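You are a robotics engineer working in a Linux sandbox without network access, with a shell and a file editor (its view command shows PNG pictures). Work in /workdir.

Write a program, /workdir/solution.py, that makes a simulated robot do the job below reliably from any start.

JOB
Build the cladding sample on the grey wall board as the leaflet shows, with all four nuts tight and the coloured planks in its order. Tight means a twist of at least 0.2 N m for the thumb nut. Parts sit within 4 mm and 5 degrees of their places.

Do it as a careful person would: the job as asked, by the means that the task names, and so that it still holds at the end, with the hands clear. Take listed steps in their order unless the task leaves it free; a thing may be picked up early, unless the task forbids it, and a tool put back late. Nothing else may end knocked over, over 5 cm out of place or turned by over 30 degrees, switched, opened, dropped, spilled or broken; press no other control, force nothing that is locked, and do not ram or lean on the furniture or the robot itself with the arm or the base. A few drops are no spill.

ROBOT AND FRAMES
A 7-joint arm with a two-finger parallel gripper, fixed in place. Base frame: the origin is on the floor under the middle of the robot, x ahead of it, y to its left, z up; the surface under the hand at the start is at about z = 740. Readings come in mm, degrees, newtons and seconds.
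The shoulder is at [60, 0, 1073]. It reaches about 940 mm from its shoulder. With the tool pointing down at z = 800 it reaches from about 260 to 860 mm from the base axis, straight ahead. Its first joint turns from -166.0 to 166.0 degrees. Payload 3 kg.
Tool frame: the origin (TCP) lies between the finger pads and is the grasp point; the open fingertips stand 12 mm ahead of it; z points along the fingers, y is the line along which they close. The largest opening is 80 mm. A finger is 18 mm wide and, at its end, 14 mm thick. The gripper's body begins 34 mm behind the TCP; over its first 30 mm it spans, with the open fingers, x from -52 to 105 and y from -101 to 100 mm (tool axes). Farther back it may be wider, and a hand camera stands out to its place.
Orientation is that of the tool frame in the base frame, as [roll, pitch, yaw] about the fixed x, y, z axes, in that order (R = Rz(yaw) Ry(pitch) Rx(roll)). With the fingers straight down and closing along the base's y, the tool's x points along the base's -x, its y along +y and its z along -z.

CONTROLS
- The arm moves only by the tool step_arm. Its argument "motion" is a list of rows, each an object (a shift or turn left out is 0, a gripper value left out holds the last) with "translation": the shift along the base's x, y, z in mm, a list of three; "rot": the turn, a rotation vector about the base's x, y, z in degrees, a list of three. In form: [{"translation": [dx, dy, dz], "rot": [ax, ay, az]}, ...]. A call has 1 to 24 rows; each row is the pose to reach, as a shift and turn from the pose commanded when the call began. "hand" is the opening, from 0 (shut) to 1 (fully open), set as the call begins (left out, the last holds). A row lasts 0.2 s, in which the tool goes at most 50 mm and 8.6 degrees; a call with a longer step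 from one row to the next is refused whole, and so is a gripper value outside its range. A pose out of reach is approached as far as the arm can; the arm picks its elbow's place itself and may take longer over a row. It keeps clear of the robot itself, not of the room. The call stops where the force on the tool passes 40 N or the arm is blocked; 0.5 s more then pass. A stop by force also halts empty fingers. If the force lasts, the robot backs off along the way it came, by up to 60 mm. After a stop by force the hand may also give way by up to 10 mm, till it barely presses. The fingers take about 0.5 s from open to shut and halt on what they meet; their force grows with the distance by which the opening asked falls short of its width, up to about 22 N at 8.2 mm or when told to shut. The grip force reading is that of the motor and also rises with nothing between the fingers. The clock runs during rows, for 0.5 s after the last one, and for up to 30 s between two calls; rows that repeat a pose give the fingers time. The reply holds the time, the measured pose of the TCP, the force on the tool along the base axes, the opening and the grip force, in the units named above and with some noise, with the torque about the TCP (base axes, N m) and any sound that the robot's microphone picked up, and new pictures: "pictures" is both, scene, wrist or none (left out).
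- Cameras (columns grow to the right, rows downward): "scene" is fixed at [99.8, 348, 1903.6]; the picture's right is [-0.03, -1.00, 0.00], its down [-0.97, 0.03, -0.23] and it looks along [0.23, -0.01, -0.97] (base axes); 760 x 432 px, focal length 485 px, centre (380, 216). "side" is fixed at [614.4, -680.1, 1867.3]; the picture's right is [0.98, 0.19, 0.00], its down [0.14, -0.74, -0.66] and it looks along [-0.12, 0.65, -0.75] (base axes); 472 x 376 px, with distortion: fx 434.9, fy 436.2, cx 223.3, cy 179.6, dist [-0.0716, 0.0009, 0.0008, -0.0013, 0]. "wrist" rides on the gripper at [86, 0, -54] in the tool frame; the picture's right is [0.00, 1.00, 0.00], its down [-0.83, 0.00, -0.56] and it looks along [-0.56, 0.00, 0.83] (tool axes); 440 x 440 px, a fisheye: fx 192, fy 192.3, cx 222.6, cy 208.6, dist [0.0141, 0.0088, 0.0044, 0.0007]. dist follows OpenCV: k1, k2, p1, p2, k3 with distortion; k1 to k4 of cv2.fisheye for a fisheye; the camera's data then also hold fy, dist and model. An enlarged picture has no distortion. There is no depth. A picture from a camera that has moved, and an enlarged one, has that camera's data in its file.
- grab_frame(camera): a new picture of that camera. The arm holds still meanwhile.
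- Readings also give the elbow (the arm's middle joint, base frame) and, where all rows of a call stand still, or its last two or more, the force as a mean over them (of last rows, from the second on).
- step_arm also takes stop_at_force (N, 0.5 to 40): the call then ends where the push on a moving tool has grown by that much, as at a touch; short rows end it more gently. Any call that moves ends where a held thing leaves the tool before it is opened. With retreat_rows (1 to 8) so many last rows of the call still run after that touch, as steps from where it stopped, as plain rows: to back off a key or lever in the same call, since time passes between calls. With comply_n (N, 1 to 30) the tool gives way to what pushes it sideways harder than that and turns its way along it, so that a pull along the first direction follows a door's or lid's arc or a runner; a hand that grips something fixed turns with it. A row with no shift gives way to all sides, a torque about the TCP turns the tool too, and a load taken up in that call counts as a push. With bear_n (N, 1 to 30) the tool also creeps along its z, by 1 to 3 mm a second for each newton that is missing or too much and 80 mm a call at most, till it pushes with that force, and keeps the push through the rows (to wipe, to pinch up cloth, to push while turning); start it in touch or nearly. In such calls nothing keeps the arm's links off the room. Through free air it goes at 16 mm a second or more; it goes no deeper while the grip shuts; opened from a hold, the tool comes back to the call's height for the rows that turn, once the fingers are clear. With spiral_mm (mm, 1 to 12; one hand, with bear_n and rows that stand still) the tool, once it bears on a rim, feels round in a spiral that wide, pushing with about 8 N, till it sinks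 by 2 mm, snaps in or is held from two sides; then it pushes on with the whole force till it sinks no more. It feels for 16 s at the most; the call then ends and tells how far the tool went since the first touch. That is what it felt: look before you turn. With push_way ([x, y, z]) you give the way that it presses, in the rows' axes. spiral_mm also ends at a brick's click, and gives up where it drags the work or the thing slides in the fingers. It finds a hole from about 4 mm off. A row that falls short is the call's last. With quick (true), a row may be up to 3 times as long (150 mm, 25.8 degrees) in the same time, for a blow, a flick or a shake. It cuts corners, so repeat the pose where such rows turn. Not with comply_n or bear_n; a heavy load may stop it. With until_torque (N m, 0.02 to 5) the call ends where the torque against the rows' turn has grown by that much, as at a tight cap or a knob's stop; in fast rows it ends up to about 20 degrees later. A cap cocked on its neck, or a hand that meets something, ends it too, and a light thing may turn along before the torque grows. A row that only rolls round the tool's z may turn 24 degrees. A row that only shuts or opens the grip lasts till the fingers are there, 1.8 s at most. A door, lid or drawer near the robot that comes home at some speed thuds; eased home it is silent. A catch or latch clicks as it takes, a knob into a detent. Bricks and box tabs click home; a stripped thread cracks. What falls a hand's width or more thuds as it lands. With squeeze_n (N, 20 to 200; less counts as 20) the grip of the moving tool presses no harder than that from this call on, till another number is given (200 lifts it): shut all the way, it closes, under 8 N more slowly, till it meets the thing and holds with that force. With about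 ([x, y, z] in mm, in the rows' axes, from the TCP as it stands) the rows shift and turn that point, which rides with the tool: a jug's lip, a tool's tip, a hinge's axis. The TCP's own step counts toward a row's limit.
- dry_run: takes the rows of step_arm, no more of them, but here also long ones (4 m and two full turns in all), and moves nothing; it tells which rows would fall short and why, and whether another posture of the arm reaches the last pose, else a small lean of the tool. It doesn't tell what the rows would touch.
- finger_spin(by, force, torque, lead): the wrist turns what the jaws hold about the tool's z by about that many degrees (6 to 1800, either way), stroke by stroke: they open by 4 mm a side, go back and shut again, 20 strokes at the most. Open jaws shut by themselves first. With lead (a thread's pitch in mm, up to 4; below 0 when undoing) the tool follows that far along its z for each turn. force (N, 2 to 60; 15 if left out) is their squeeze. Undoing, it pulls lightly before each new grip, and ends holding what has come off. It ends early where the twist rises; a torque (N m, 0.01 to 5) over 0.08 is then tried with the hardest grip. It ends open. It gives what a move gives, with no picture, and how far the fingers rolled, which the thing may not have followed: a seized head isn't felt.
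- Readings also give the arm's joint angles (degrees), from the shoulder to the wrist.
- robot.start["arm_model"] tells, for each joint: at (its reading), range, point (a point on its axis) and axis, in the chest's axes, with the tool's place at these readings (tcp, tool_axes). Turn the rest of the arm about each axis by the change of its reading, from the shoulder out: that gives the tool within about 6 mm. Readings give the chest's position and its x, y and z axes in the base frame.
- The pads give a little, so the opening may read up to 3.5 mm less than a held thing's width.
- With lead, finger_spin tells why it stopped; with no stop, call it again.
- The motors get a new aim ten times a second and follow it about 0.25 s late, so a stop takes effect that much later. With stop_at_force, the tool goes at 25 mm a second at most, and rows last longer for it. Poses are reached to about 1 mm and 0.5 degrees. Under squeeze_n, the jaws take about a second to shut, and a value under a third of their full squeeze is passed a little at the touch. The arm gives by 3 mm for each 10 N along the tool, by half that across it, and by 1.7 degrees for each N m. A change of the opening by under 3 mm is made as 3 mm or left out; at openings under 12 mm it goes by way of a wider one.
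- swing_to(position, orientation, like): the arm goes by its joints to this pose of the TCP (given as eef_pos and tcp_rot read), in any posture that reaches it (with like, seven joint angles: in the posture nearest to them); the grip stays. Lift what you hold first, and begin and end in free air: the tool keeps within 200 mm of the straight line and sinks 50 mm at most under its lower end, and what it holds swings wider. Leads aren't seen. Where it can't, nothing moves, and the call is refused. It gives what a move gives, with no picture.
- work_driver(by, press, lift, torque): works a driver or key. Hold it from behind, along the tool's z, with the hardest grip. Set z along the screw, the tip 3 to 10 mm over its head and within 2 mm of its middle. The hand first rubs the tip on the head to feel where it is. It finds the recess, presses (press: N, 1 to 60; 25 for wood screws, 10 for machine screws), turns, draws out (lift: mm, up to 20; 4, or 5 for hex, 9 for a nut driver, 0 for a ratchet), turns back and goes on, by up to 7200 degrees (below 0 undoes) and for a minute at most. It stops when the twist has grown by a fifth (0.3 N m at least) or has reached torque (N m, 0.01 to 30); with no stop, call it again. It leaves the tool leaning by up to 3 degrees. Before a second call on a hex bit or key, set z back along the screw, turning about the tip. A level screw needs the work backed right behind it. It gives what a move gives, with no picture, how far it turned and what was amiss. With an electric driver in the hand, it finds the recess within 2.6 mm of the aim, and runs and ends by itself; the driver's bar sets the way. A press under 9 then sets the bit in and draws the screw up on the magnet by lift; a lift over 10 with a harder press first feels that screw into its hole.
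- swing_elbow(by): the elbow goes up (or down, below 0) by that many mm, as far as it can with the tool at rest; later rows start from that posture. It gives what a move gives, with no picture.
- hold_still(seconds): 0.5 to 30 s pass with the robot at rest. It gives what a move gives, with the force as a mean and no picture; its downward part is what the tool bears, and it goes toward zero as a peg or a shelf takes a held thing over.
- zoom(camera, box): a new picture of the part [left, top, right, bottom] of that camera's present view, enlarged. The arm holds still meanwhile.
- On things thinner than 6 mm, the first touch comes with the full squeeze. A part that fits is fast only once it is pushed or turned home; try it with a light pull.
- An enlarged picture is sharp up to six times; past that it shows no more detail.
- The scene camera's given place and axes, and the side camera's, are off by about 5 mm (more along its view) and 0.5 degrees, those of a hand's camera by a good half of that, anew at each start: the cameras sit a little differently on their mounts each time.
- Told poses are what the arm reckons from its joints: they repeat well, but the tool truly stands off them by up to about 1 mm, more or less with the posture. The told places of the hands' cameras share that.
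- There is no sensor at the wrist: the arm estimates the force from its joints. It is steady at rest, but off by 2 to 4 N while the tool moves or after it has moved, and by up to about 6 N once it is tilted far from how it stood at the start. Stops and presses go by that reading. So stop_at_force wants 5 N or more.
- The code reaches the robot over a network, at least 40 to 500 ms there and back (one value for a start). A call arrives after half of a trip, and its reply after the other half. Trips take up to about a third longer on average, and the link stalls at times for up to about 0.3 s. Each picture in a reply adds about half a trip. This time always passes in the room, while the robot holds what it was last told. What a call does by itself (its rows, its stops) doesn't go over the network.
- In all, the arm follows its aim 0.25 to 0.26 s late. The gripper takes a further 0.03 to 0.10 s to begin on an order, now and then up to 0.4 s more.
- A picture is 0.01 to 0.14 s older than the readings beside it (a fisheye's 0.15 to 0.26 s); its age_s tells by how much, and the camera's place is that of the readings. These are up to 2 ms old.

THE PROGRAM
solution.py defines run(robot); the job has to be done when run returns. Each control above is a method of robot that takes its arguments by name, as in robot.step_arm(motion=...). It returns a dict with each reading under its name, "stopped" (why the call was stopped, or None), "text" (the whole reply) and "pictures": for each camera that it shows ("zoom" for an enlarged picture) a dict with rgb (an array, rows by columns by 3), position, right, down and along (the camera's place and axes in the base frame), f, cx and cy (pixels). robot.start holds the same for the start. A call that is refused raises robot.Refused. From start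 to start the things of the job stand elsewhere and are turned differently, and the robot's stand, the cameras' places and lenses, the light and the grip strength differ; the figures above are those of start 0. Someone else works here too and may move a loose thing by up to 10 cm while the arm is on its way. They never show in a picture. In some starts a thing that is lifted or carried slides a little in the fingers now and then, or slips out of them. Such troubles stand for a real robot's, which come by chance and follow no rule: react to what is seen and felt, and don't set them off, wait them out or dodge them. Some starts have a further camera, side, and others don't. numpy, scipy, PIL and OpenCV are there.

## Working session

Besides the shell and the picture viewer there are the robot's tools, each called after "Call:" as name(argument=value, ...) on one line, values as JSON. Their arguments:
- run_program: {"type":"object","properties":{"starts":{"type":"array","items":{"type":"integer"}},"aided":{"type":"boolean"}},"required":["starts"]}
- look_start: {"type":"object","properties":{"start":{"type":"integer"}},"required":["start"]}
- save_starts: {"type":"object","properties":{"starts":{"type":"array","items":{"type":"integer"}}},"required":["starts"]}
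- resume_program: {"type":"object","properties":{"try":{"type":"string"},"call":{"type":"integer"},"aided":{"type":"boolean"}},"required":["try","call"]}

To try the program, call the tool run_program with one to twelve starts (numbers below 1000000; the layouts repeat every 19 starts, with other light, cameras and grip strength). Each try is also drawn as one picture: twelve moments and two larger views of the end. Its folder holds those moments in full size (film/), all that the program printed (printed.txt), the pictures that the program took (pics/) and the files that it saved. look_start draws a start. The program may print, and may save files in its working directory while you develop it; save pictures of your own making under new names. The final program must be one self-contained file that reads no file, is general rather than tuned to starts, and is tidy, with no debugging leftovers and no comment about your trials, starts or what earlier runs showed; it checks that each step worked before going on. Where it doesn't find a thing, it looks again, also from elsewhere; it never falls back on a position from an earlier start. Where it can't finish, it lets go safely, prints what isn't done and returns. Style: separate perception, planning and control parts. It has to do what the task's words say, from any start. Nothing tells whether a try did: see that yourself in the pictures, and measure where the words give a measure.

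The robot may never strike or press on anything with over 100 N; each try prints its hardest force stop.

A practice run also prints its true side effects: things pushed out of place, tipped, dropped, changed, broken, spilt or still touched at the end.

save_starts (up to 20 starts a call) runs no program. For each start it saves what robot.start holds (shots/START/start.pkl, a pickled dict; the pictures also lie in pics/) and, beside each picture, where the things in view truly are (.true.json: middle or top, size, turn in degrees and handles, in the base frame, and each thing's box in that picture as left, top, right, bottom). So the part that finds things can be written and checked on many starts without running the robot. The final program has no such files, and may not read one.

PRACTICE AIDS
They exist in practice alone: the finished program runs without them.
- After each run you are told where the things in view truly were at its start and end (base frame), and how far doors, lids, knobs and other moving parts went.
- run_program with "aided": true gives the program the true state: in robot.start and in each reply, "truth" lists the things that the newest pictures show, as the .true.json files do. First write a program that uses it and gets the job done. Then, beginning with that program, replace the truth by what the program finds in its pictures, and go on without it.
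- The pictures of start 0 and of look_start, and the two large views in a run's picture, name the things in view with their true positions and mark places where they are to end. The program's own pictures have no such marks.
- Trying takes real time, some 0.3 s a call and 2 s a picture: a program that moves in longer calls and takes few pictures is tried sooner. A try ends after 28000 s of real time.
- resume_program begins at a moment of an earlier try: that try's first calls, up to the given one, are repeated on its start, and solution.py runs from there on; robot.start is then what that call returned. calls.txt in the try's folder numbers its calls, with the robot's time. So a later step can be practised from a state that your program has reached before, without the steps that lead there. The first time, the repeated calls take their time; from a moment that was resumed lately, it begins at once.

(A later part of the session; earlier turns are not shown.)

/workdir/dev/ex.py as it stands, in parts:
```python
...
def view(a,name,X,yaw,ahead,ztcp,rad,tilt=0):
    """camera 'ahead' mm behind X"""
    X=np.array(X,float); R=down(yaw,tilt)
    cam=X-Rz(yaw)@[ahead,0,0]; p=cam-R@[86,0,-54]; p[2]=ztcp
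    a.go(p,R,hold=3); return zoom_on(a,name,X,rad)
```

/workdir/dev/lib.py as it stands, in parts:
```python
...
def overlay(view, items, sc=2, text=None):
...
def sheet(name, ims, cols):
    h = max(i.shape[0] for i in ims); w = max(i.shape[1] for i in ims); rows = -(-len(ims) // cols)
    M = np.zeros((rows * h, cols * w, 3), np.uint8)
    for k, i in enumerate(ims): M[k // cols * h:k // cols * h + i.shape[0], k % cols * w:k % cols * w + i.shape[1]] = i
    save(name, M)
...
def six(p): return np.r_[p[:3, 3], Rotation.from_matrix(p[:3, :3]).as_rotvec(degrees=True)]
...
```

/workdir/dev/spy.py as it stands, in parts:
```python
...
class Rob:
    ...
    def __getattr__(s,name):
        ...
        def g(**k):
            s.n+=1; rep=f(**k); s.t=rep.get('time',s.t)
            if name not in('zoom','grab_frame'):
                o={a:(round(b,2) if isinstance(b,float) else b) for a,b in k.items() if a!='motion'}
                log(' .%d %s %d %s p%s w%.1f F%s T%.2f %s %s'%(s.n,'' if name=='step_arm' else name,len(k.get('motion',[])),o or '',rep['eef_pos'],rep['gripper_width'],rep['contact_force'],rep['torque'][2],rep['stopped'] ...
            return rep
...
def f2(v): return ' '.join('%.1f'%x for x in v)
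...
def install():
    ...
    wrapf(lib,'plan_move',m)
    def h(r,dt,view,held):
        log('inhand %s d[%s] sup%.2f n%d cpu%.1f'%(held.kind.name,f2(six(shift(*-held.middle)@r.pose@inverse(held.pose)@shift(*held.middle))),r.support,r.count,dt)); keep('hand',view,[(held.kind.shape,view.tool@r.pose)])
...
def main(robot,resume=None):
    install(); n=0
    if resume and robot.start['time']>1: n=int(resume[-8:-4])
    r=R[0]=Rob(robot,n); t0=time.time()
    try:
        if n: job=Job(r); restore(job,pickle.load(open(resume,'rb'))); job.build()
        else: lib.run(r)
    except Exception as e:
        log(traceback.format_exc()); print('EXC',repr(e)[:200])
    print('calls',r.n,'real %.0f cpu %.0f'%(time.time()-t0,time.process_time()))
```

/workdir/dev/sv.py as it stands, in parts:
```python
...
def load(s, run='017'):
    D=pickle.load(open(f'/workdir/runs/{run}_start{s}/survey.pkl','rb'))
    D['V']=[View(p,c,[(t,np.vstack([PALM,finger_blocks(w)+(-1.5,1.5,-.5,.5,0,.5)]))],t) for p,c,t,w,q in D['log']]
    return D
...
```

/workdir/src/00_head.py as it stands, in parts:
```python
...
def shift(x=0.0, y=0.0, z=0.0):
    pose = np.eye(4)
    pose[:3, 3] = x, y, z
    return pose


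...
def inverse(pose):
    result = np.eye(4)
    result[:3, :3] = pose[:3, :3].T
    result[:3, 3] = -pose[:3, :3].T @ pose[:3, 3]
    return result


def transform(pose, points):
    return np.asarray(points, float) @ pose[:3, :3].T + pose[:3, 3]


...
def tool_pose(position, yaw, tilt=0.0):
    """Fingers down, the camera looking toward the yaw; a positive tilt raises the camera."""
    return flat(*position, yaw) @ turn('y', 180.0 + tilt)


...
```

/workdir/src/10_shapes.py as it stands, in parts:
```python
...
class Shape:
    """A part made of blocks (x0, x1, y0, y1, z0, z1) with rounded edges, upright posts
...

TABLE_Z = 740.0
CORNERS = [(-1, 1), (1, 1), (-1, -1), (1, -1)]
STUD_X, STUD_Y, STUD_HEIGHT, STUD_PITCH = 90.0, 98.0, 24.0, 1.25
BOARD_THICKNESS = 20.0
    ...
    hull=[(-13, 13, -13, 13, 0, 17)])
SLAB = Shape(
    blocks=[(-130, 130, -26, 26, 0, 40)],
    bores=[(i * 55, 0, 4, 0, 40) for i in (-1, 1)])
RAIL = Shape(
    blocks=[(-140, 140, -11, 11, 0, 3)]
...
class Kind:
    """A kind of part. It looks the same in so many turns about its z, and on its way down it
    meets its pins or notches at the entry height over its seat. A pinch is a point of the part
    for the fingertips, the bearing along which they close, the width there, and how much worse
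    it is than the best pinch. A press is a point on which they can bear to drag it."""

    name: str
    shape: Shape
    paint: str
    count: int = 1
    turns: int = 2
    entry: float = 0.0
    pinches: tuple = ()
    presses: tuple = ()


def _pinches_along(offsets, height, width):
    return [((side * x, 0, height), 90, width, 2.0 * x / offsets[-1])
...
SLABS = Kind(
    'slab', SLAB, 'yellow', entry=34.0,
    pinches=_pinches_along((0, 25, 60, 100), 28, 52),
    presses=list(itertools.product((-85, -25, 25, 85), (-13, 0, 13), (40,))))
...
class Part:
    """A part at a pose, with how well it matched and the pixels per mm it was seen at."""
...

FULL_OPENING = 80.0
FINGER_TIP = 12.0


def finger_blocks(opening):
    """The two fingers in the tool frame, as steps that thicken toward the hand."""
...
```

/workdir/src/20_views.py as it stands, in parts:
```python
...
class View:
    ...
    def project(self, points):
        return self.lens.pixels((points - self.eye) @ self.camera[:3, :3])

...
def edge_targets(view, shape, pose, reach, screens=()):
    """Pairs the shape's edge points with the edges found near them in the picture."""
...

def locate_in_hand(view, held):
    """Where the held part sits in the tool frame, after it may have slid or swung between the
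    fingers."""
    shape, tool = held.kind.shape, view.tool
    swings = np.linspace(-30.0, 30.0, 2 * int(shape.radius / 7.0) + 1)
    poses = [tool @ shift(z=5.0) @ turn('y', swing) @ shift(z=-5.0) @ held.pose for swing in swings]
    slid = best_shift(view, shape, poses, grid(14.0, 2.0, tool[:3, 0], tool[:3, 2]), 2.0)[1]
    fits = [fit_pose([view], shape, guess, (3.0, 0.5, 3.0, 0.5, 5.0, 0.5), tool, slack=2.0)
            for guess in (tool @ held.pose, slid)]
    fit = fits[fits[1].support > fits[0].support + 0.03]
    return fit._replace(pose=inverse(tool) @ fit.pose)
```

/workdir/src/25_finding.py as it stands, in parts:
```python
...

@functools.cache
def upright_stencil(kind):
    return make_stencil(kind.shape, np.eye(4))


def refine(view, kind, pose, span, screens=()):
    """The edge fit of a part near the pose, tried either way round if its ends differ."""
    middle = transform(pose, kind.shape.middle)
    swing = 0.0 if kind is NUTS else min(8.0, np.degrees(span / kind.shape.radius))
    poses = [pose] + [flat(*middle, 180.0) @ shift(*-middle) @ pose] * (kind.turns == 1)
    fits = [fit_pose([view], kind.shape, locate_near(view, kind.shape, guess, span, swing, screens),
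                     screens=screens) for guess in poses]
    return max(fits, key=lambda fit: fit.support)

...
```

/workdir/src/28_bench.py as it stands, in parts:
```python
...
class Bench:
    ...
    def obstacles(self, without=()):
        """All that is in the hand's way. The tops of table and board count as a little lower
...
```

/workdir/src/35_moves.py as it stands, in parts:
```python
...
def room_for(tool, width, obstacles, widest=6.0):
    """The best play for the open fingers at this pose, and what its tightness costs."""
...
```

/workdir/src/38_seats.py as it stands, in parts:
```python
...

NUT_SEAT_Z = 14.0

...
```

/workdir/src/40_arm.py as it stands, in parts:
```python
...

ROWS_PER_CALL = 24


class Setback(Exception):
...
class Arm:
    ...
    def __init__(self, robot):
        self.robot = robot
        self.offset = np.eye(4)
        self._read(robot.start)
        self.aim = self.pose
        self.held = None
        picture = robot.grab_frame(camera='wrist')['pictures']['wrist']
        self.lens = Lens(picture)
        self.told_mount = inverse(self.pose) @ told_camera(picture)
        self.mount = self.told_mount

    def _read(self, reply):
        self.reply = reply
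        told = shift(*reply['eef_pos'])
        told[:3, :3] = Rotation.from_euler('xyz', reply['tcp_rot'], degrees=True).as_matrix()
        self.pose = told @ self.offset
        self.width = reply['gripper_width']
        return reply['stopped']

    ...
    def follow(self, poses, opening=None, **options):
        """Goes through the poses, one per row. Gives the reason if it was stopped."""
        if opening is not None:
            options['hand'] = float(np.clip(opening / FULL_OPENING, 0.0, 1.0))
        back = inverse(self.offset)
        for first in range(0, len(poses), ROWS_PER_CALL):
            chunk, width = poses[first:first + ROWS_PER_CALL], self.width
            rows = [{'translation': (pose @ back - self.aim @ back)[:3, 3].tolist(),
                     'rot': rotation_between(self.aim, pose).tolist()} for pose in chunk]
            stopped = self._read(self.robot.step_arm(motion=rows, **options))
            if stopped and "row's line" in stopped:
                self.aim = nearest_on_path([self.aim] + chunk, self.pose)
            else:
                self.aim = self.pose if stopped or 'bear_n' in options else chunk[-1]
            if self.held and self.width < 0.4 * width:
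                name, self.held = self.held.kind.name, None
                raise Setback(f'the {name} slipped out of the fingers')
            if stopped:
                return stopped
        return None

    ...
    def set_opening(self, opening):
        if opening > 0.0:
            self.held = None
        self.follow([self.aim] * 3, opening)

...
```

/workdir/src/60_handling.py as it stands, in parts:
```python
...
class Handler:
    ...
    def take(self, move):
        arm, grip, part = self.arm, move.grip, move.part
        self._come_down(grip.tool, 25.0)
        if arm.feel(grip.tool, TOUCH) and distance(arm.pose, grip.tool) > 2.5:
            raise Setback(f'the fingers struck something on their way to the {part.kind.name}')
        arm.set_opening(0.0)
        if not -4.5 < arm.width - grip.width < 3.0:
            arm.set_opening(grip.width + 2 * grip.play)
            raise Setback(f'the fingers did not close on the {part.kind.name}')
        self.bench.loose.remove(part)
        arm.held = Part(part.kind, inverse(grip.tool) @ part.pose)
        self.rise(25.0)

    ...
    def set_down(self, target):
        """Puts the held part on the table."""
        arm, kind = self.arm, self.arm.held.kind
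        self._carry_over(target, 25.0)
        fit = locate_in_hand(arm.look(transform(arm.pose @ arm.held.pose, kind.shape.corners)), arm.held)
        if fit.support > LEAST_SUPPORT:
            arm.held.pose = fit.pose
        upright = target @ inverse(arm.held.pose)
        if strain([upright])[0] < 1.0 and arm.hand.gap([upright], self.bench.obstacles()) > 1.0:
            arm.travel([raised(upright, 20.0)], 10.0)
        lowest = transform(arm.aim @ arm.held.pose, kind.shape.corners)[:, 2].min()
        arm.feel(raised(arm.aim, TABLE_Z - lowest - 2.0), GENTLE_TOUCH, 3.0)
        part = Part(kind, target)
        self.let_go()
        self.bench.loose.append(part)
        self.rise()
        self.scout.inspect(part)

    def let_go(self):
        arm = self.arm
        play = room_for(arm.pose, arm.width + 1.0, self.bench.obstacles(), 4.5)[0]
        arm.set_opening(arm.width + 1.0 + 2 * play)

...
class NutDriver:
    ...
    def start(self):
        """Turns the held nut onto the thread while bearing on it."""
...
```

```bash
cd /workdir; python3 - <<'E'
import pickle,glob
for f in sorted(glob.glob('shots/*/start.pkl'))[:20]:
    d=pickle.load(open(f,'rb')); print(f.split('/')[1],[ (k,d[k]) for k in d if 'chest' in k and 'pos' in k], end=' ')
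print(); print([k for k in d])
E
python3 - <<'E'
import re
p='/workdir/src/10_shapes.py'; s=open(p).read()
s=s.replace("""    it is than the best pinch. A press is a point on which they can bear to drag it.\"\"\"
""","""    it is than the best pinch. A press is a point on which they can bear to drag it. On a soft
    part the fingers close only by its give; on the others they are told to shut.\"\"\"
""")
s=s.replace("""    presses: tuple = ()

""","""    presses: tuple = ()
    give: float = FULL_OPENING

""",1)
s=s.replace("FULL_OPENING = 80.0\nFINGER_TIP = 12.0\n\n\n","")
s=s.replace("TABLE_Z = 740.0\n","TABLE_Z = 740.0\nFULL_OPENING, FINGER_TIP = 80.0, 12.0\n")
s=s.replace("'slab', SLAB, 'yellow', entry=34.0,","'slab', SLAB, 'yellow', entry=34.0, give=7.0,")
open(p,'w').write(s)
p='/workdir/src/40_arm.py'; s=open(p).read()
s=s.replace("""            if self.held and self.width < 0.4 * width:""","""            if self.held and (self.width < 0.4 * width or 'left the tool' in (stopped or '')):""")
s=s.replace("""        if opening > 0.0:
            self.held = None
        self.follow""","""        self.held = None
        self.follow""")
open(p,'w').write(s)
p='/workdir/src/60_handling.py'; s=open(p).read()
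s=s.replace("""        arm.set_opening(0.0)
        if not -4.5 < arm.width - grip.width < 3.0:""","""        arm.set_opening(grip.width - part.kind.give)
        if part.kind is not SLABS and not -4.5 < arm.width - grip.width < 3.0:""")
s=s.replace("""        play = room_for(arm.pose, arm.width + 1.0, self.bench.obstacles(), 4.5)[0]
        arm.set_opening(arm.width + 1.0 + 2 * play)""","""        width = 52.0 if arm.held.kind is SLABS else arm.width + 1.0
        play = room_for(arm.pose, width, self.bench.obstacles(), 4.5)[0]
        arm.set_opening(width + 2 * play)""")
open(p,'w').write(s)
p='/workdir/src/38_seats.py'; s=open(p).read()
s=s.replace("NUT_SEAT_Z = 14.0","NUT_SEAT_Z = 14.0")
open(p,'w').write(s)
p='/workdir/dev/spy.py'; s=open(p).read()
s=s.replace("""rep['gripper_width'],rep['contact_force']""","""rep['gripper_width'],rep['gripper_force'],rep['contact_force']""").replace("w%.1f F%s T%.2f","w%.1f g%.0f F%s T%.2f").replace("[:110]","[:70]")
open(p,'w').write(s)
E
cat > solution.py <<'E'
import sys; sys.path.insert(0,'/workdir/dev')
import spy
def run(robot): spy.main(robot,resume='/workdir/runs/019_start20/s0546.pkl')
E
```

```text
0 [('chest position', [-0.1, 0.0, 1073.1])] 1 [('chest position', [0.0, 0.1, 1073.0])] 10 [('chest position', [-0.1, -0.0, 1073.0])] 11 [('chest position', [0.2, -0.0, 1073.0])] 12 [('chest position', [-0.0, 0.1, 1073.0])] 13 [('chest position', [-0.1, 0.1, 1073.0])] 14 [('chest position', [-0.0, -0.0, 1073.1])] 15 [('chest position', [-0.2, 0.0, 1073.1])] 16 [('chest position', [0.0, 0.0, 1073.0])] 17 [('chest position', [-0.1, 0.1, 1072.9])] 18 [('chest position', [-0.0, 0.1, 1073.0])] 2 [('chest position', [0.1, -0.1, 1073.1])] 3 [('chest position', [-0.2, 0.2, 1072.8])] 4 [('chest position', [-0.2, -0.1, 1073.0])] 5 [('chest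 position', [0.0, 0.0, 1073.0])] 6 [('chest position', [-0.0, -0.1, 1073.0])] 7 [('chest position', [-0.2, -0.0, 1073.0])] 8 [('chest position', [-0.0, -0.0, 1073.2])] 9 [('chest position', [0.1, 0.0, 1073.0])] 
['stopped', 'text', 'time', 'eef_pos', 'tcp_rot', 'contact_force', 'torque', 'gripper_width', 'gripper_force', 'joint angles', 'elbow', 'chest position', 'chest axes', 'pictures', 'arm_model']
```

Call:
resume_program(try="019_start20", call=546)

```text
start 20: the program ran to its end; ended at 1086 s after 46 calls; force stops 0; side effects: cl wool is still touched; picture: runs/020_start20/film.png
truly, at the start (base frame, mm): wall board middle [460.0, 444.0, 767.0], turned -52.0 degrees; thermal pad middle [324.0, 671.0, 745.0], turned -81.0 degrees; wall bracket middle [29.0, 645.0, 764.0], turned -6.0 degrees; thermal pad middle [69.0, 486.0, 745.0], turned 6.0 degrees; wall bracket middle [163.0, 551.0, 764.0], turned -135.0 degrees; thermal pad middle [103.0, 727.0, 745.0], turned 157.0 degrees; wall bracket middle [177.0, 637.0, 764.0], turned -158.0 degrees; thermal pad middle [418.0, 763.0, 745.0], turned -145.0 degrees; wall bracket middle [304.0, 837.0, 764.0], turned 81.0 degrees; insulation slab middle [754.0, 66.0, 760.0], turned 35.0 degrees; carrier rail middle [279.0, 538.0, 752.0], turned 45.0 degrees; carrier rail middle [535.0, 244.0, 752.0], turned 46.0 degrees; white plank middle [657.0, 189.0, 750.0], turned -47.0 degrees; green plank middle [535.0, 94.0, 750.0], turned -49.0 degrees; red plank middle [770.0, 291.0, 750.0], turned -11.0 degrees; black plank middle [611.0, 124.0, 750.0], turned -43.0 degrees
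truly, at the end (base frame, mm): wall board middle [464.0, 443.0, 767.0], turned -53.0 degrees; thermal pad middle [480.0, 568.0, 765.0], turned -53.0 degrees; wall bracket middle [578.0, 417.0, 794.0], turned -53.0 degrees; thermal pad middle [589.0, 425.0, 765.0], turned -53.0 degrees; wall bracket middle [459.0, 326.0, 794.0], turned 129.0 degrees; thermal pad middle [339.0, 460.0, 765.0], turned 128.0 degrees; wall bracket middle [350.0, 468.0, 794.0], turned 126.0 degrees; thermal pad middle [448.0, 317.0, 765.0], turned 128.0 degrees; wall bracket middle [469.0, 560.0, 794.0], turned -53.0 degrees; insulation slab middle [469.0, 436.0, 833.0], turned 128.0 degrees; carrier rail middle [279.0, 538.0, 752.0], turned 45.0 degrees; carrier rail middle [535.0, 244.0, 752.0], turned 46.0 degrees; white plank middle [657.0, 189.0, 750.0], turned -47.0 degrees; green plank middle [535.0, 94.0, 750.0], turned -49.0 degrees; red plank middle [770.0, 291.0, 750.0], turned -11.0 degrees; black plank middle [611.0, 124.0, 750.0], turned -43.0 degrees
[592] the slab does not go onto its seat
EXC Unfinished('the slab does not go onto its seat')
calls 592 real 115 cpu 4
```

```bash
cd /workdir; head -60 runs/020_start20/calls.log | cut -c1-200; ls runs/020_start20
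```

```text
[547 1016s] ADVANCE slab
[547 1016s] plan slab seat c1.2 tilt-0 tw30 s0.00 w52 p6.0 at 753.6 64.4 740.0 35.1 464.8 441.6 760.0 127.3 cpu0.0
 .548  15 {'hand': 0.8} p[752.4, 63.7, 843.3] w64.0 g0 F[-2.2, -0.7, 0.7] T0.09  
[549 1020s] take_in cpu0.8 missing []
[550 1020s] close slab d[0.7 0.1 0.0 -0.0] sup1.00 n362
[550 1020s] plan slab seat c0.3 tilt-0 tw30 s0.00 w52 p6.0 at 754.3 65.1 740.0 35.2 464.8 441.6 760.0 127.3 cpu0.0
 .551  2 {'hand': 0.8} p[752.7, 64.8, 843.6] w64.0 g0 F[-1.5, -1.2, 1.2] T0.10  
 .552  11 {'stop_at_force': 10.0} p[752.9, 64.8, 798.5] w64.0 g0 F[-1.0, -2.1, 1.0] T0.09  
 .553  5 {'stop_at_force': 10.0} p[753.4, 64.7, 773.5] w64.0 g0 F[-0.7, -1.0, 0.5] T0.16  
[553 1026s] feel False off[0.3 0.0 -0.0] w64.0
 .554  3 {'hand': 0.56} p[753.4, 64.5, 774.9] w43.8 g6 F[-1.4, -1.1, 2.9] T0.10 stopped in row 2: the held thing left the tool; the commanded pose is  
 .555  3 {'stop_at_force': 20.0} p[753.8, 64.0, 785.7] w43.8 g5 F[-1.4, -0.7, 0.4] T0.11  
[555 1029s] feel False off[0.4 -0.5 -1.2] w43.8
 .556  2  p[753.2, 64.8, 799.4] w43.8 g5 F[-0.1, -1.1, 0.7] T-0.05  
 .557  23  p[465.7, 440.2, 857.3] w43.8 g5 F[-0.7, -1.5, -0.9] T0.13  
[558 1035s] inhand slab d[-6.9 2.6 7.3 -2.5 -3.0 -1.1] sup0.67 n219 cpu0.2
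[558 1035s] board d[0.6 0.7 -0.8 -0.0] sup0.94 n900 cpu0.2
 .559  6 {'stop_at_force': 10.0} p[471.0, 436.6, 838.1] w43.8 g6 F[-1.1, 0.1, -0.1] T0.01  
 .560  20 {'stop_at_force': 7.0} p[471.3, 436.5, 828.6] w43.8 g6 F[-1.1, -0.4, 1.4] T0.11 stopped in row 7: the force on the tool changed by as much as was aske 
 .561  16 {'stop_at_force': 7.0} p[471.3, 436.8, 828.8] w43.8 g6 F[-3.2, -1.0, 2.7] T0.01 stopped in row 3: the force on the tool changed by as much as was aske 
[561 1040s] feel True off[0.3 0.2 30.3] w43.8
 .562  3  p[471.4, 436.4, 841.8] w43.8 g6 F[-1.2, 0.1, 0.6] T0.03  
 .563  2  p[471.5, 436.6, 865.0] w43.8 g6 F[-0.2, -0.2, 0.7] T0.08  
[564 1043s] inhand slab d[-0.2 -2.2 5.0 3.7 0.4 1.2] sup0.82 n238 cpu0.2
[564 1043s] board d[-0.4 0.1 -0.5 -0.0] sup0.95 n900 cpu0.1
 .565  6 {'stop_at_force': 10.0} p[470.3, 437.0, 843.0] w43.8 g6 F[-0.9, 0.1, 0.8] T0.12  
 .566  20 {'stop_at_force': 7.0} p[470.5, 436.8, 828.3] w43.8 g6 F[-2.1, -0.8, 3.0] T-0.01 stopped in row 11: the force on the tool changed by as much as was ask 
 .567  13 {'stop_at_force': 7.0} p[470.4, 436.7, 828.2] w43.8 g6 F[-2.8, -1.5, 4.4] T0.07 stopped in row 4: the force on the tool changed by as much as was aske 
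[567 1049s] feel True off[-0.1 0.1 24.5] w43.8
 .568  4  p[470.2, 435.8, 846.3] w43.8 g6 F[-1.0, -0.7, 0.3] T0.04  
 .569  2  p[470.3, 435.9, 869.8] w43.8 g6 F[-0.9, -1.1, 0.1] T-0.04  
[570 1052s] inhand slab d[-0.0 0.0 0.0 -0.2 0.2 0.0] sup0.84 n238 cpu0.2
[570 1052s] board d[0.5 -0.2 -0.0 0.0] sup0.94 n900 cpu0.1
 .571  7 {'stop_at_force': 10.0} p[471.4, 435.6, 843.6] w43.8 g5 F[-0.7, -0.7, -0.2] T0.08  
 .572  20 {'stop_at_force': 7.0} p[471.5, 435.5, 828.4] w43.8 g5 F[-0.7, -1.0, 2.0] T0.08 stopped in row 11: the force on the tool changed by as much as was ask 
 .573  13 {'stop_at_force': 7.0} p[471.5, 435.5, 828.6] w43.8 g5 F[-1.4, -1.9, 2.7] T0.10 stopped in row 3: the force on the tool changed by as much as was aske 
[573 1058s] feel True off[0.2 0.3 24.4] w43.8
 .574  4  p[471.1, 434.8, 848.1] w43.8 g5 F[0.1, -1.5, -0.2] T-0.11  
 .575  2  p[470.7, 435.9, 869.6] w43.8 g5 F[-0.9, -0.1, -0.6] T0.00  
[576 1060s] inhand slab d[0.2 -0.0 -0.2 0.0 0.4 -0.0] sup0.82 n240 cpu0.2
[576 1060s] board d[-0.0 -0.1 0.4 0.0] sup0.97 n900 cpu0.1
 .577  7 {'stop_at_force': 10.0} p[469.8, 436.3, 844.3] w43.8 g5 F[-1.0, -1.4, -0.2] T0.15  
 .578  20 {'stop_at_force': 7.0} p[470.5, 437.0, 828.4] w43.8 g6 F[-0.3, -1.3, 1.6] T0.15 stopped in row 11: the force on the tool changed by as much as was ask 
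 .579  13 {'stop_at_force': 7.0} p[470.4, 437.0, 828.2] w43.8 g6 F[-0.6, -1.0, 2.2] T0.07 stopped in row 4: the force on the tool changed by as much as was aske 
[579 1067s] feel True off[0.5 0.2 23.8] w43.8
 .580  4  p[470.0, 437.2, 848.2] w43.8 g5 F[-0.3, 0.0, 0.9] T-0.05  
 .581  2  p[470.7, 435.9, 869.9] w43.8 g6 F[-1.3, -0.9, -0.1] T0.00  
[582 1070s] inhand slab d[0.1 -0.0 -0.2 -0.0 0.3 0.0] sup0.82 n240 cpu0.2
[582 1070s] board d[-0.0 0.0 0.4 0.0] sup0.96 n900 cpu0.1
 .583  7 {'stop_at_force': 10.0} p[471.7, 436.9, 844.5] w43.8 g5 F[-2.4, 0.1, 0.4] T0.10  
 .584  21 {'stop_at_force': 7.0} p[471.4, 436.6, 828.4] w43.8 g6 F[-0.8, -1.9, 2.0] T0.08 stopped in row 10: the force on the tool changed by as much as was ask 
 .585  13 {'stop_at_force': 7.0} p[471.6, 436.7, 828.5] w43.8 g6 F[-1.4, -1.8, 1.7] T0.08 stopped in row 4: the force on the tool changed by as much as was aske 
[585 1076s] feel True off[0.3 0.2 24.3] w43.8
 .586  4  p[471.3, 436.1, 847.8] w43.8 g5 F[-0.9, -1.4, 0.3] T-0.11  
 .587  2  p[470.2, 436.2, 869.1] w43.8 g5 F[-0.7, 0.1, -0.1] T0.00  
[588 1078s] inhand slab d[0.1 0.0 0.2 -0.0 0.4 0.0] sup0.83 n242 cpu0.1
[588 1078s] board d[-0.3 -0.1 -0.3 -0.0] sup0.95 n900 cpu0.1
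 .589  7 {'stop_at_force': 10.0} p[469.8, 435.1, 843.9] w43.8 g6 F[-1.3, -0.7, 0.2] T0.08  
 .590  21 {'stop_at_force': 7.0} p[469.7, 435.6, 828.4] w44.1 g6 F[-0.3, -1.6, 1.1] T-0.03 stopped in row 11: the force on the tool changed by as much as was ask 
 .591  13 {'stop_at_force': 7.0} p[469.8, 435.7, 828.5] w43.8 g5 F[0.0, -1.5, 1.6] T0.03 stopped in row 3: the force on the tool changed by as much as was aske 
calls.log
calls.txt
events.log
film
film.png
pics
printed.txt
s0547.pkl
s0592.pkl
solution.py
v0549_all.jpg
v0549_all.pkl
v0550_close.jpg
v0550_close.pkl
v0558_hand.jpg
v0558_hand.pkl
v0564_hand.jpg
v0564_hand.pkl
v0570_hand.jpg
v0570_hand.pkl
v0576_hand.jpg
v0576_hand.pkl
v0582_hand.jpg
v0582_hand.pkl
v0588_hand.jpg
v0588_hand.pkl
```

```bash
cd /workdir; cat > dev/cat.py <<'E'
"""usage: cat.py out cols scale files..."""
import sys,cv2,numpy as np
out,cols,sc=sys.argv[1],int(sys.argv[2]),float(sys.argv[3])
ims=[cv2.imread(f) for f in sys.argv[4:]]
H=int(sc); ims=[cv2.resize(i,(int(i.shape[1]*H/i.shape[0]),H),interpolation=cv2.INTER_AREA) for i in ims]
w=max(i.shape[1] for i in ims); rows=-(-len(ims)//cols); M=np.zeros((rows*H,cols*w,3),np.uint8)
for k,i in enumerate(ims): M[k//cols*H:k//cols*H+H,k%cols*w:k%cols*w+i.shape[1]]=i
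cv2.imwrite(out,M)
E
d=runs/020_start20; python3 dev/cat.py /tmp/a.png 2 640 $d/v0558_hand.jpg $d/v0570_hand.jpg; python3 -c "
import cv2;print(cv2.imread('$d/v0558_hand.jpg').shape)"; ls $d/film $d/pics
```

```text
(440, 440, 3)
runs/020_start20/film:
00_0s.png
01_39s.png
02_82s.png
03_120s.png
04_171s.png
05_244s.png
06_381s.png
07_525s.png
08_689s.png
09_807s.png
10_944s.png
11_1086s.png

runs/020_start20/pics:
603_zoom.json
603_zoom.png
604_wrist.json
604_wrist.png
606_wrist.json
606_wrist.png
607_zoom.json
607_zoom.png
615_zoom.json
615_zoom.png
621_zoom.json
621_zoom.png
628_zoom.json
628_zoom.png
634_zoom.json
634_zoom.png
640_zoom.json
640_zoom.png
646_zoom.json
646_zoom.png
```

View /tmp/a.png

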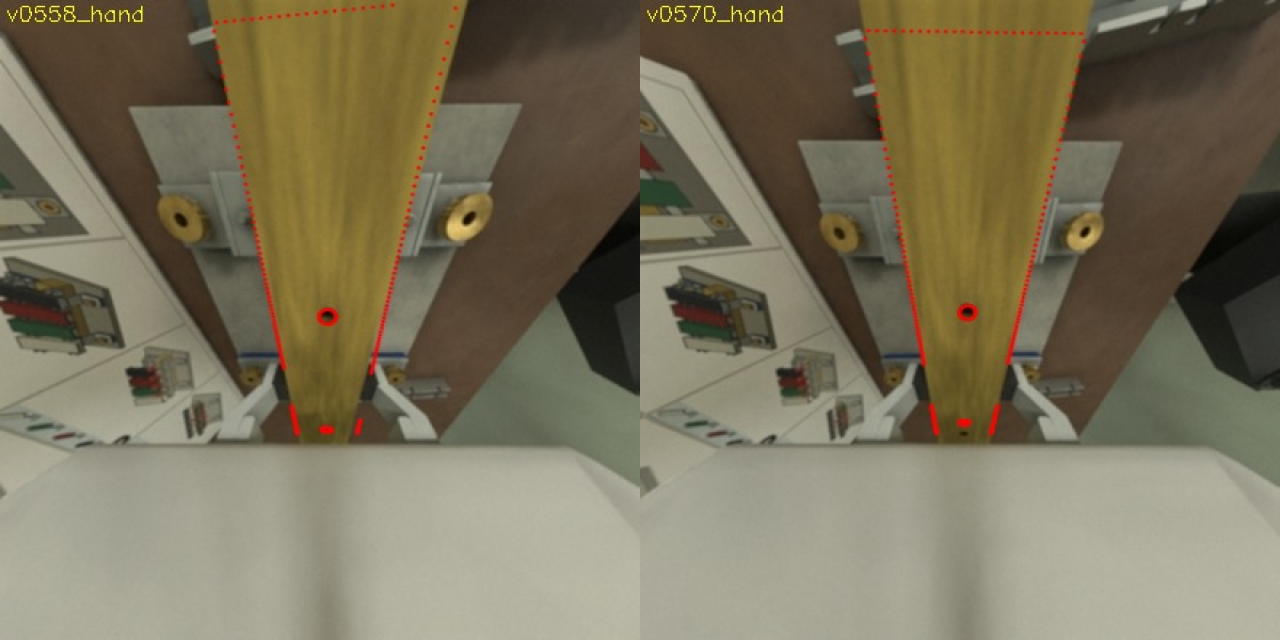

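```bash
cd /workdir; tail -3 runs/020_start20/events.log | cut -c1-100; grep '\.592' runs/020_start20/calls.log; cat > dev/t10.py <<'E'
from spy import *
D=pickle.load(open('/workdir/runs/020_start20/s0547.pkl','rb'))
ims=[]
for n in ('0558','0570'):
    v,items=pickle.load(open('/workdir/runs/020_start20/v%s_hand.pkl'%n,'rb'))
    held=inverse(tool_pose((0,0,33),0))
    for w in (44,45,46,47,48):
        sh=Shape(blocks=[(-130,130,-w/2,w/2,0,40)],bores=[(i*55,0,4,0,40) for i in (-1,1)])
        f=locate_in_hand(v,Part(Kind('s',sh,'yellow'),held))
        print(n,w,f2(six(shift(*-transform(held,sh.middle))@f.pose@inverse(held)@shift(*transform(held,sh.middle)))),'%.2f'%f.support)
        if w==45: ims.append(overlay(v,[(sh,v.tool@f.pose)],sc=1.5))
sheet('/tmp/a.png',ims,2)
E
python3 dev/t10.py
```

```text
    raise Unfinished(str(setback))
lib.Unfinished: the slab does not go onto its seat

 .592  4  p[469.5, 435.6, 847.3] w43.8 g6 F[-1.5, -0.9, 0.0] T0.09  
0558 44 -0.9 0.2 2.5 0.0 0.1 0.0 1.00
0558 45 -1.8 0.2 3.3 0.1 -0.2 0.0 1.00
0558 46 -2.5 0.2 4.2 0.1 -0.4 0.1 1.00
0558 47 -3.1 0.4 6.1 0.1 0.1 0.0 0.93
0558 48 -3.9 0.4 7.0 0.1 -0.0 0.0 0.96
0570 44 -1.4 0.1 2.4 0.0 -2.6 0.1 1.00
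0570 45 -2.1 0.2 3.4 0.0 -2.7 0.1 1.00
0570 46 -2.7 0.3 5.1 0.0 -2.4 0.1 0.93
0570 47 -3.5 0.3 6.2 0.0 -2.5 0.1 0.93
0570 48 -4.2 0.4 7.2 0.0 -2.6 0.1 0.94
```

View /tmp/a.png

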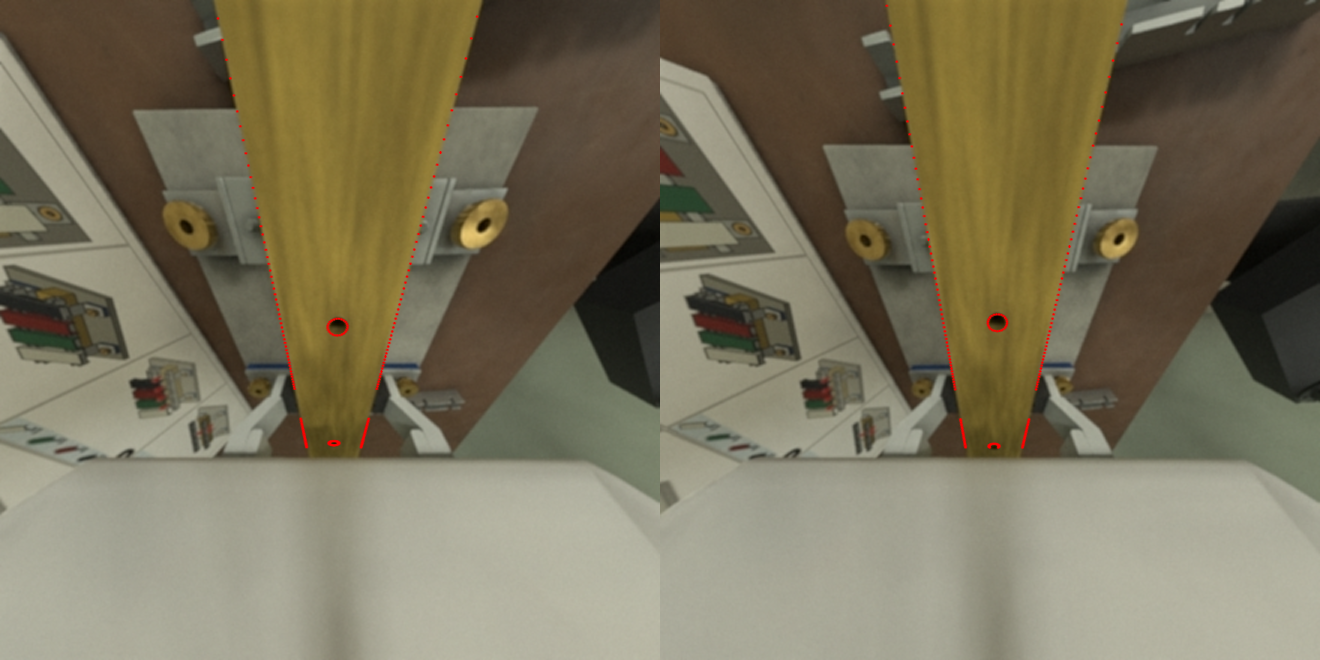

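```bash
cd /workdir; cat > dev/t10.py <<'E'
from spy import *
D=pickle.load(open('/workdir/runs/020_start20/s0547.pkl','rb'))
print('offset',f2(six(D['arm'][2])),'mount corr',f2(six(inverse(D['arm'][0])@D['arm'][2]@D['arm'][1])))
v,items=pickle.load(open('/workdir/runs/020_start20/v0588_hand.pkl','rb'))
held=inverse(tool_pose((0,0,33),0))
told=v.tool@inverse(D['arm'][2]); print('told',told[:3,3])
for w in (42,43,44,45,46):
    sh=Shape(blocks=[(-130,130,-w/2,w/2,0,40)],bores=[(i*55,0,4,0,40) for i in (-1,1)])
    f=locate_in_hand(v,Part(Kind('s',sh,'yellow'),held))
    pts,px,nr,wt=edge_targets(v,sh,v.tool@f.pose,2.5)
    miss=((v.project(transform(v.tool@f.pose,pts))-px)*nr).sum(1); hole=np.abs(pts[:,1])<6
    print(w,transform(v.tool@f.pose,sh.middle)-told[:3,3]+(469.5,435.6,847.3),'%.2f'%f.support,'rms hole %.2f far %.2f side %.2f'%(miss[hole&(pts[:,0]>0)].std(),np.sqrt((miss[hole&(pts[:,0]<0)]**2).mean()),miss[~hole].std()))
E
python3 dev/t10.py
```

```text
offset -1.3 -0.3 0.5 0.0 0.0 0.1 mount corr -2.6 -0.7 -1.3 0.4 -0.3 0.1
told [472.66 434.53 870.04]
42 [469.12 436.3  833.79] 0.99 rms hole 0.25 far 1.02 side 0.28
43 [468.86 436.41 832.07] 0.99 rms hole 0.68 far 0.86 side 0.27
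44 [468.27 437.1  831.1 ] 1.00 rms hole 0.43 far 0.71 side 0.28
45 [467.79 437.69 830.24] 1.00 rms hole 0.44 far 0.61 side 0.33
46 [467.35 438.02 828.5 ] 0.94 rms hole 0.92 far 0.47 side 0.27
```

```bash
cd /workdir; python3 - <<'E'
p='/workdir/src/10_shapes.py'; s=open(p).read()
s=s.replace("""SLAB = Shape(
    blocks=[(-130, 130, -26, 26, 0, 40)],
    bores=[(i * 55, 0, 4, 0, 40) for i in (-1, 1)])
""","""SLAB = _slab(52.0)
""")
s=s.replace("""TABLE_Z = 740.0
FULL""","""@functools.cache
def _slab(width):
    return Shape(blocks=[(-130, 130, -width / 2, width / 2, 0, 40)],
                 bores=[(i * 55, 0, 4, 0, 40) for i in (-1, 1)])


def shape_in_grip(kind, opening):
    \"\"\"The soft slab is squeezed to the fingers' opening all along its length.\"\"\"
    return _slab(round(2 * opening) / 2) if kind is SLABS else kind.shape


TABLE_Z = 740.0
FULL""")
open(p,'w').write(s)
p='/workdir/src/20_views.py'; s=open(p).read()
s=s.replace("def locate_in_hand(view, held):","def locate_in_hand(view, held, opening):").replace("shape, tool = held.kind.shape, view.tool","shape, tool = shape_in_grip(held.kind, opening), view.tool")
open(p,'w').write(s)
p='/workdir/src/40_arm.py'; s=open(p).read()
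s=s.replace("""        self.width = reply['gripper_width']
""","""        self.width, self.squeeze = reply['gripper_width'], reply['gripper_force']
""")
s=s.replace("""(self.width < 0.4 * width or 'left the tool' in (stopped or '')):""","""(self.width < 0.4 * width or self.squeeze < LEAST_SQUEEZE):""")
s=s.replace("ROWS_PER_CALL = 24\n","ROWS_PER_CALL = 24\nLEAST_SQUEEZE = 2.0\n")
open(p,'w').write(s)
p='/workdir/src/60_handling.py'; s=open(p).read()
s=s.replace("""        if part.kind is not SLABS and not -4.5 < arm.width - grip.width < 3.0:""","""        expected = grip.width - (part.kind.give if part.kind is SLABS else 0.0)
        if not -4.5 < arm.width - expected < 3.0 or arm.squeeze < LEAST_SQUEEZE:""")
s=s.replace("arm.held.pose, kind.shape.corners)), arm.held)","arm.held.pose, kind.shape.corners)), arm.held, arm.width)")
s=s.replace("locate_in_hand(view, held)","locate_in_hand(view, held, arm.width)")
open(p,'w').write(s)
p='/workdir/dev/spy.py'; s=open(p).read()
s=s.replace("def h(r,dt,view,held):","def h(r,dt,view,held,*_):")
s=s.replace("if resume and robot.start['time']>1: n=int(resume[-8:-4])","if resume and robot.start['time']>1: n=int(resume[-8:-4])")
open(p,'w').write(s)
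E
grep -n "gripper_force\| g[0-9]" /dev/null; cat solution.py
```

```text
import sys; sys.path.insert(0,'/workdir/dev')
import spy
def run(robot): spy.main(robot,resume='/workdir/runs/019_start20/s0546.pkl')
```

Call:
resume_program(try="019_start20", call=546)

```text
start 20: the program ran to its end; ended at 1116 s after 69 calls; force stops 0; side effects: cl rail1 is still touched; picture: runs/021_start20/film.png
truly, at the start (base frame, mm): wall board middle [460.0, 444.0, 767.0], turned -52.0 degrees; thermal pad middle [324.0, 671.0, 745.0], turned -81.0 degrees; wall bracket middle [29.0, 645.0, 764.0], turned -6.0 degrees; thermal pad middle [69.0, 486.0, 745.0], turned 6.0 degrees; wall bracket middle [163.0, 551.0, 764.0], turned -135.0 degrees; thermal pad middle [103.0, 727.0, 745.0], turned 157.0 degrees; wall bracket middle [177.0, 637.0, 764.0], turned -158.0 degrees; thermal pad middle [418.0, 763.0, 745.0], turned -145.0 degrees; wall bracket middle [304.0, 837.0, 764.0], turned 81.0 degrees; insulation slab middle [754.0, 66.0, 760.0], turned 35.0 degrees; carrier rail middle [279.0, 538.0, 752.0], turned 45.0 degrees; carrier rail middle [535.0, 244.0, 752.0], turned 46.0 degrees; white plank middle [657.0, 189.0, 750.0], turned -47.0 degrees; green plank middle [535.0, 94.0, 750.0], turned -49.0 degrees; red plank middle [770.0, 291.0, 750.0], turned -11.0 degrees; black plank middle [611.0, 124.0, 750.0], turned -43.0 degrees
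truly, at the end (base frame, mm): wall board middle [464.0, 443.0, 767.0], turned -53.0 degrees; thermal pad middle [480.0, 568.0, 765.0], turned -53.0 degrees; wall bracket middle [578.0, 417.0, 794.0], turned -53.0 degrees; thermal pad middle [589.0, 425.0, 765.0], turned -53.0 degrees; wall bracket middle [459.0, 326.0, 794.0], turned 129.0 degrees; thermal pad middle [339.0, 460.0, 765.0], turned 128.0 degrees; wall bracket middle [350.0, 468.0, 794.0], turned 126.0 degrees; thermal pad middle [448.0, 317.0, 765.0], turned 128.0 degrees; wall bracket middle [469.0, 560.0, 794.0], turned -53.0 degrees; insulation slab middle [465.0, 442.0, 780.0], turned 127.0 degrees; carrier rail middle [279.0, 538.0, 752.0], turned 45.0 degrees; carrier rail middle [429.0, 412.0, 840.0], turned 128.0 degrees; white plank middle [657.0, 189.0, 750.0], turned -47.0 degrees; green plank middle [535.0, 94.0, 750.0], turned -49.0 degrees; red plank middle [770.0, 291.0, 750.0], turned -11.0 degrees; black plank middle [611.0, 124.0, 750.0], turned -43.0 degrees
[615] the rail does not go onto its seat
EXC Unfinished('the rail does not go onto its seat')
calls 615 real 172 cpu 6
```

```bash
cd /workdir; d=runs/021_start20; sed -n '8,62p' $d/calls.log | cut -c1-150; f=($d/v*_hand.jpg); python3 dev/cat.py /tmp/a.png 2 660 ${f[1]} ${f[2]}
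```

```text
 .552  11 {'stop_at_force': 10.0} p[753.0, 64.7, 798.0] w64.0 g0 F[-1.8, -2.1, 0.9] T0.07  
 .553  5 {'stop_at_force': 10.0} p[754.0, 64.2, 773.9] w64.0 g0 F[0.0, -0.5, 1.8] T0.17  
[553 1026s] feel False off[0.6 -0.4 0.4] w64.0
 .554  3 {'hand': 0.56} p[754.2, 64.3, 774.8] w43.8 g5 F[-0.6, 0.0, 2.5] T0.14 stopped in row 2: the held thing left the tool; the commanded pose is  
 .555  3 {'stop_at_force': 20.0} p[754.3, 64.0, 786.7] w43.8 g5 F[-1.3, -1.0, 0.3] T0.05  
[555 1028s] feel False off[0.1 -0.3 -0.1] w43.8
 .556  2  p[753.5, 64.6, 799.3] w43.8 g6 F[-0.2, -1.5, 0.5] T0.02  
 .557  23  p[464.9, 440.9, 857.1] w43.8 g6 F[-0.8, -1.0, -0.5] T0.09  
[558 1035s] inhand slab d[-0.7 0.2 2.7 0.0 0.1 0.0] sup1.00 n205 cpu0.1
[558 1035s] board d[0.4 0.8 -0.4 -0.1] sup0.94 n900 cpu0.2
 .559  6 {'stop_at_force': 10.0} p[466.8, 439.6, 833.8] w43.8 g6 F[-0.8, 0.0, 0.7] T0.07  
 .560  21 {'stop_at_force': 7.0} p[467.3, 439.8, 828.7] w43.8 g6 F[-0.7, -0.5, 1.5] T0.09 stopped in row 6: the force on the tool changed by as much a
 .561  18 {'stop_at_force': 7.0} p[467.2, 439.8, 828.7] w43.8 g6 F[-1.6, -0.9, 1.8] T0.08 stopped in row 3: the force on the tool changed by as much a
[561 1040s] feel True off[0.4 -0.3 34.9] w43.8
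 .562  3  p[467.3, 440.3, 836.7] w43.8 g5 F[-0.6, -0.7, -1.2] T0.06  
 .563  2  p[466.8, 440.2, 859.8] w43.8 g6 F[-1.0, -0.9, 0.9] T-0.09  
[564 1042s] inhand slab d[0.0 -0.0 -0.1 -0.0 -0.0 0.0] sup1.00 n205 cpu0.1
[564 1042s] board d[-0.3 -0.3 -0.7 0.0] sup0.93 n900 cpu0.1
 .565  7 {'stop_at_force': 10.0} p[466.6, 440.4, 833.6] w43.8 g6 F[-1.5, -0.4, 0.7] T0.10  
 .566  21 {'stop_at_force': 7.0} p[465.9, 440.5, 793.9] w43.8 g6 F[-3.8, -1.2, 3.5] T0.05  
[566 1050s] feel False off[-0.5 0.4 0.5] w43.8
 .567  3 {'hand': 0.76} p[466.3, 440.1, 793.6] w60.9 g0 F[-1.1, -0.9, 0.7] T0.07  
 .568  3 {'stop_at_force': 20.0} p[466.5, 439.5, 805.3] w60.9 g0 F[-1.6, -0.3, 0.8] T-0.04  
[568 1052s] feel False off[0.1 -0.6 -0.1] w60.9
 .569  4  p[466.3, 440.1, 863.5] w60.9 g0 F[-0.1, -1.3, 0.7] T-0.05  
[570 1054s] board d[0.0 0.1 -0.8 -0.0] sup0.92 n900 cpu0.1
[570 1054s] onboard slab d[-1.1 -0.6 -0.1 -0.3 0.1 0.1] z-0.1 sup0.98 n362
[570 1054s] ADVANCE rail
[570 1054s] plan rail seat c1.4 tilt-0 tw20 s0.00 w22 p6.0 at 536.0 243.0 740.0 46.2 429.5 413.8 810.0 127.5 cpu0.1
 .571  12 {'hand': 0.42} p[511.9, 217.7, 831.9] w33.9 g0 F[-0.6, -0.9, 0.2] T0.07  
[572 1057s] take_in cpu0.6 missing []
[573 1057s] close rail d[0.1 -0.0 0.0 -0.1] sup0.92 n900
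[573 1057s] plan rail seat c0.9 tilt-0 tw20 s0.00 w22 p6.0 at 536.1 243.2 740.0 46.2 429.5 413.8 810.0 127.5 cpu0.1
 .574  2 {'hand': 0.42} p[511.9, 217.9, 831.9] w33.9 g0 F[-0.7, -1.0, 0.2] T0.06  
 .575  10 {'stop_at_force': 10.0} p[512.7, 219.0, 787.6] w33.9 g0 F[-1.1, -0.9, 0.9] T0.06  
 .576  6 {'stop_at_force': 10.0} p[511.7, 218.8, 762.6] w33.9 g0 F[0.0, -0.6, 2.0] T0.15  
[576 1064s] feel False off[-0.5 0.1 0.1] w33.9
 .577  3 {'hand': 0.0} p[511.7, 218.9, 762.6] w21.7 g39 F[-1.3, -0.7, 2.6] T0.18  
 .578  3 {'stop_at_force': 20.0} p[511.2, 218.5, 774.5] w21.7 g39 F[-0.6, -1.3, 0.2] T0.09  
[578 1066s] feel False off[-1.0 -0.2 -0.0] w21.7
 .579  2  p[511.4, 218.7, 787.3] w21.7 g39 F[-0.9, -1.1, -1.2] T-0.05  
 .580  16  p[449.7, 386.3, 861.7] w21.7 g39 F[-0.9, -0.1, -0.2] T0.01  
[581 1071s] inhand rail d[-1.2 -0.6 1.0 5.1 0.3 -0.1] sup0.85 n797 cpu0.4
[581 1071s] board d[-0.0 -0.3 -0.9 0.5] sup0.91 n900 cpu0.1
 .582  5 {'stop_at_force': 10.0} p[451.2, 384.8, 845.8] w21.7 g39 F[-1.1, -2.4, -0.4] T0.05  
 .583  8 {'stop_at_force': 7.0} p[451.9, 385.6, 841.5] w21.7 g39 F[-0.9, -2.7, 1.7] T0.04 stopped in row 5: the force on the tool changed by as much a
 .584  6 {'stop_at_force': 7.0} p[451.7, 386.0, 841.5] w21.7 g39 F[-1.3, -1.6, 1.5] T0.09 stopped in row 4: the force on the tool changed by as much a
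[584 1076s] feel True off[0.4 0.6 10.9] w21.7
 .585  3  p[451.4, 385.9, 849.1] w21.7 g39 F[-1.5, -1.8, -0.1] T0.00  
 .586  2  p[451.4, 385.2, 862.4] w21.7 g39 F[-0.5, -0.4, -1.6] T0.03  
[587 1079s] inhand rail d[0.1 0.2 0.3 0.3 0.0 -0.1] sup0.79 n802 cpu0.4
[587 1079s] board d[0.1 0.2 -0.4 -0.4] sup0.91 n900 cpu0.1
 .588  5 {'stop_at_force': 10.0} p[450.3, 386.1, 846.3] w21.7 g39 F[-2.1, -0.9, -0.5] T0.10  
 .589  8 {'stop_at_force': 7.0} p[452.0, 386.6, 841.5] w21.7 g39 F[-1.3, -1.4, 0.8] T0.04 stopped in row 6: the force on the tool changed by as much a
 .590  6 {'stop_at_force': 7.0} p[451.6, 385.7, 841.6] w21.7 g39 F[-0.2, -0.8, 1.3] T0.07 stopped in row 3: the force on the tool changed by as much a
```

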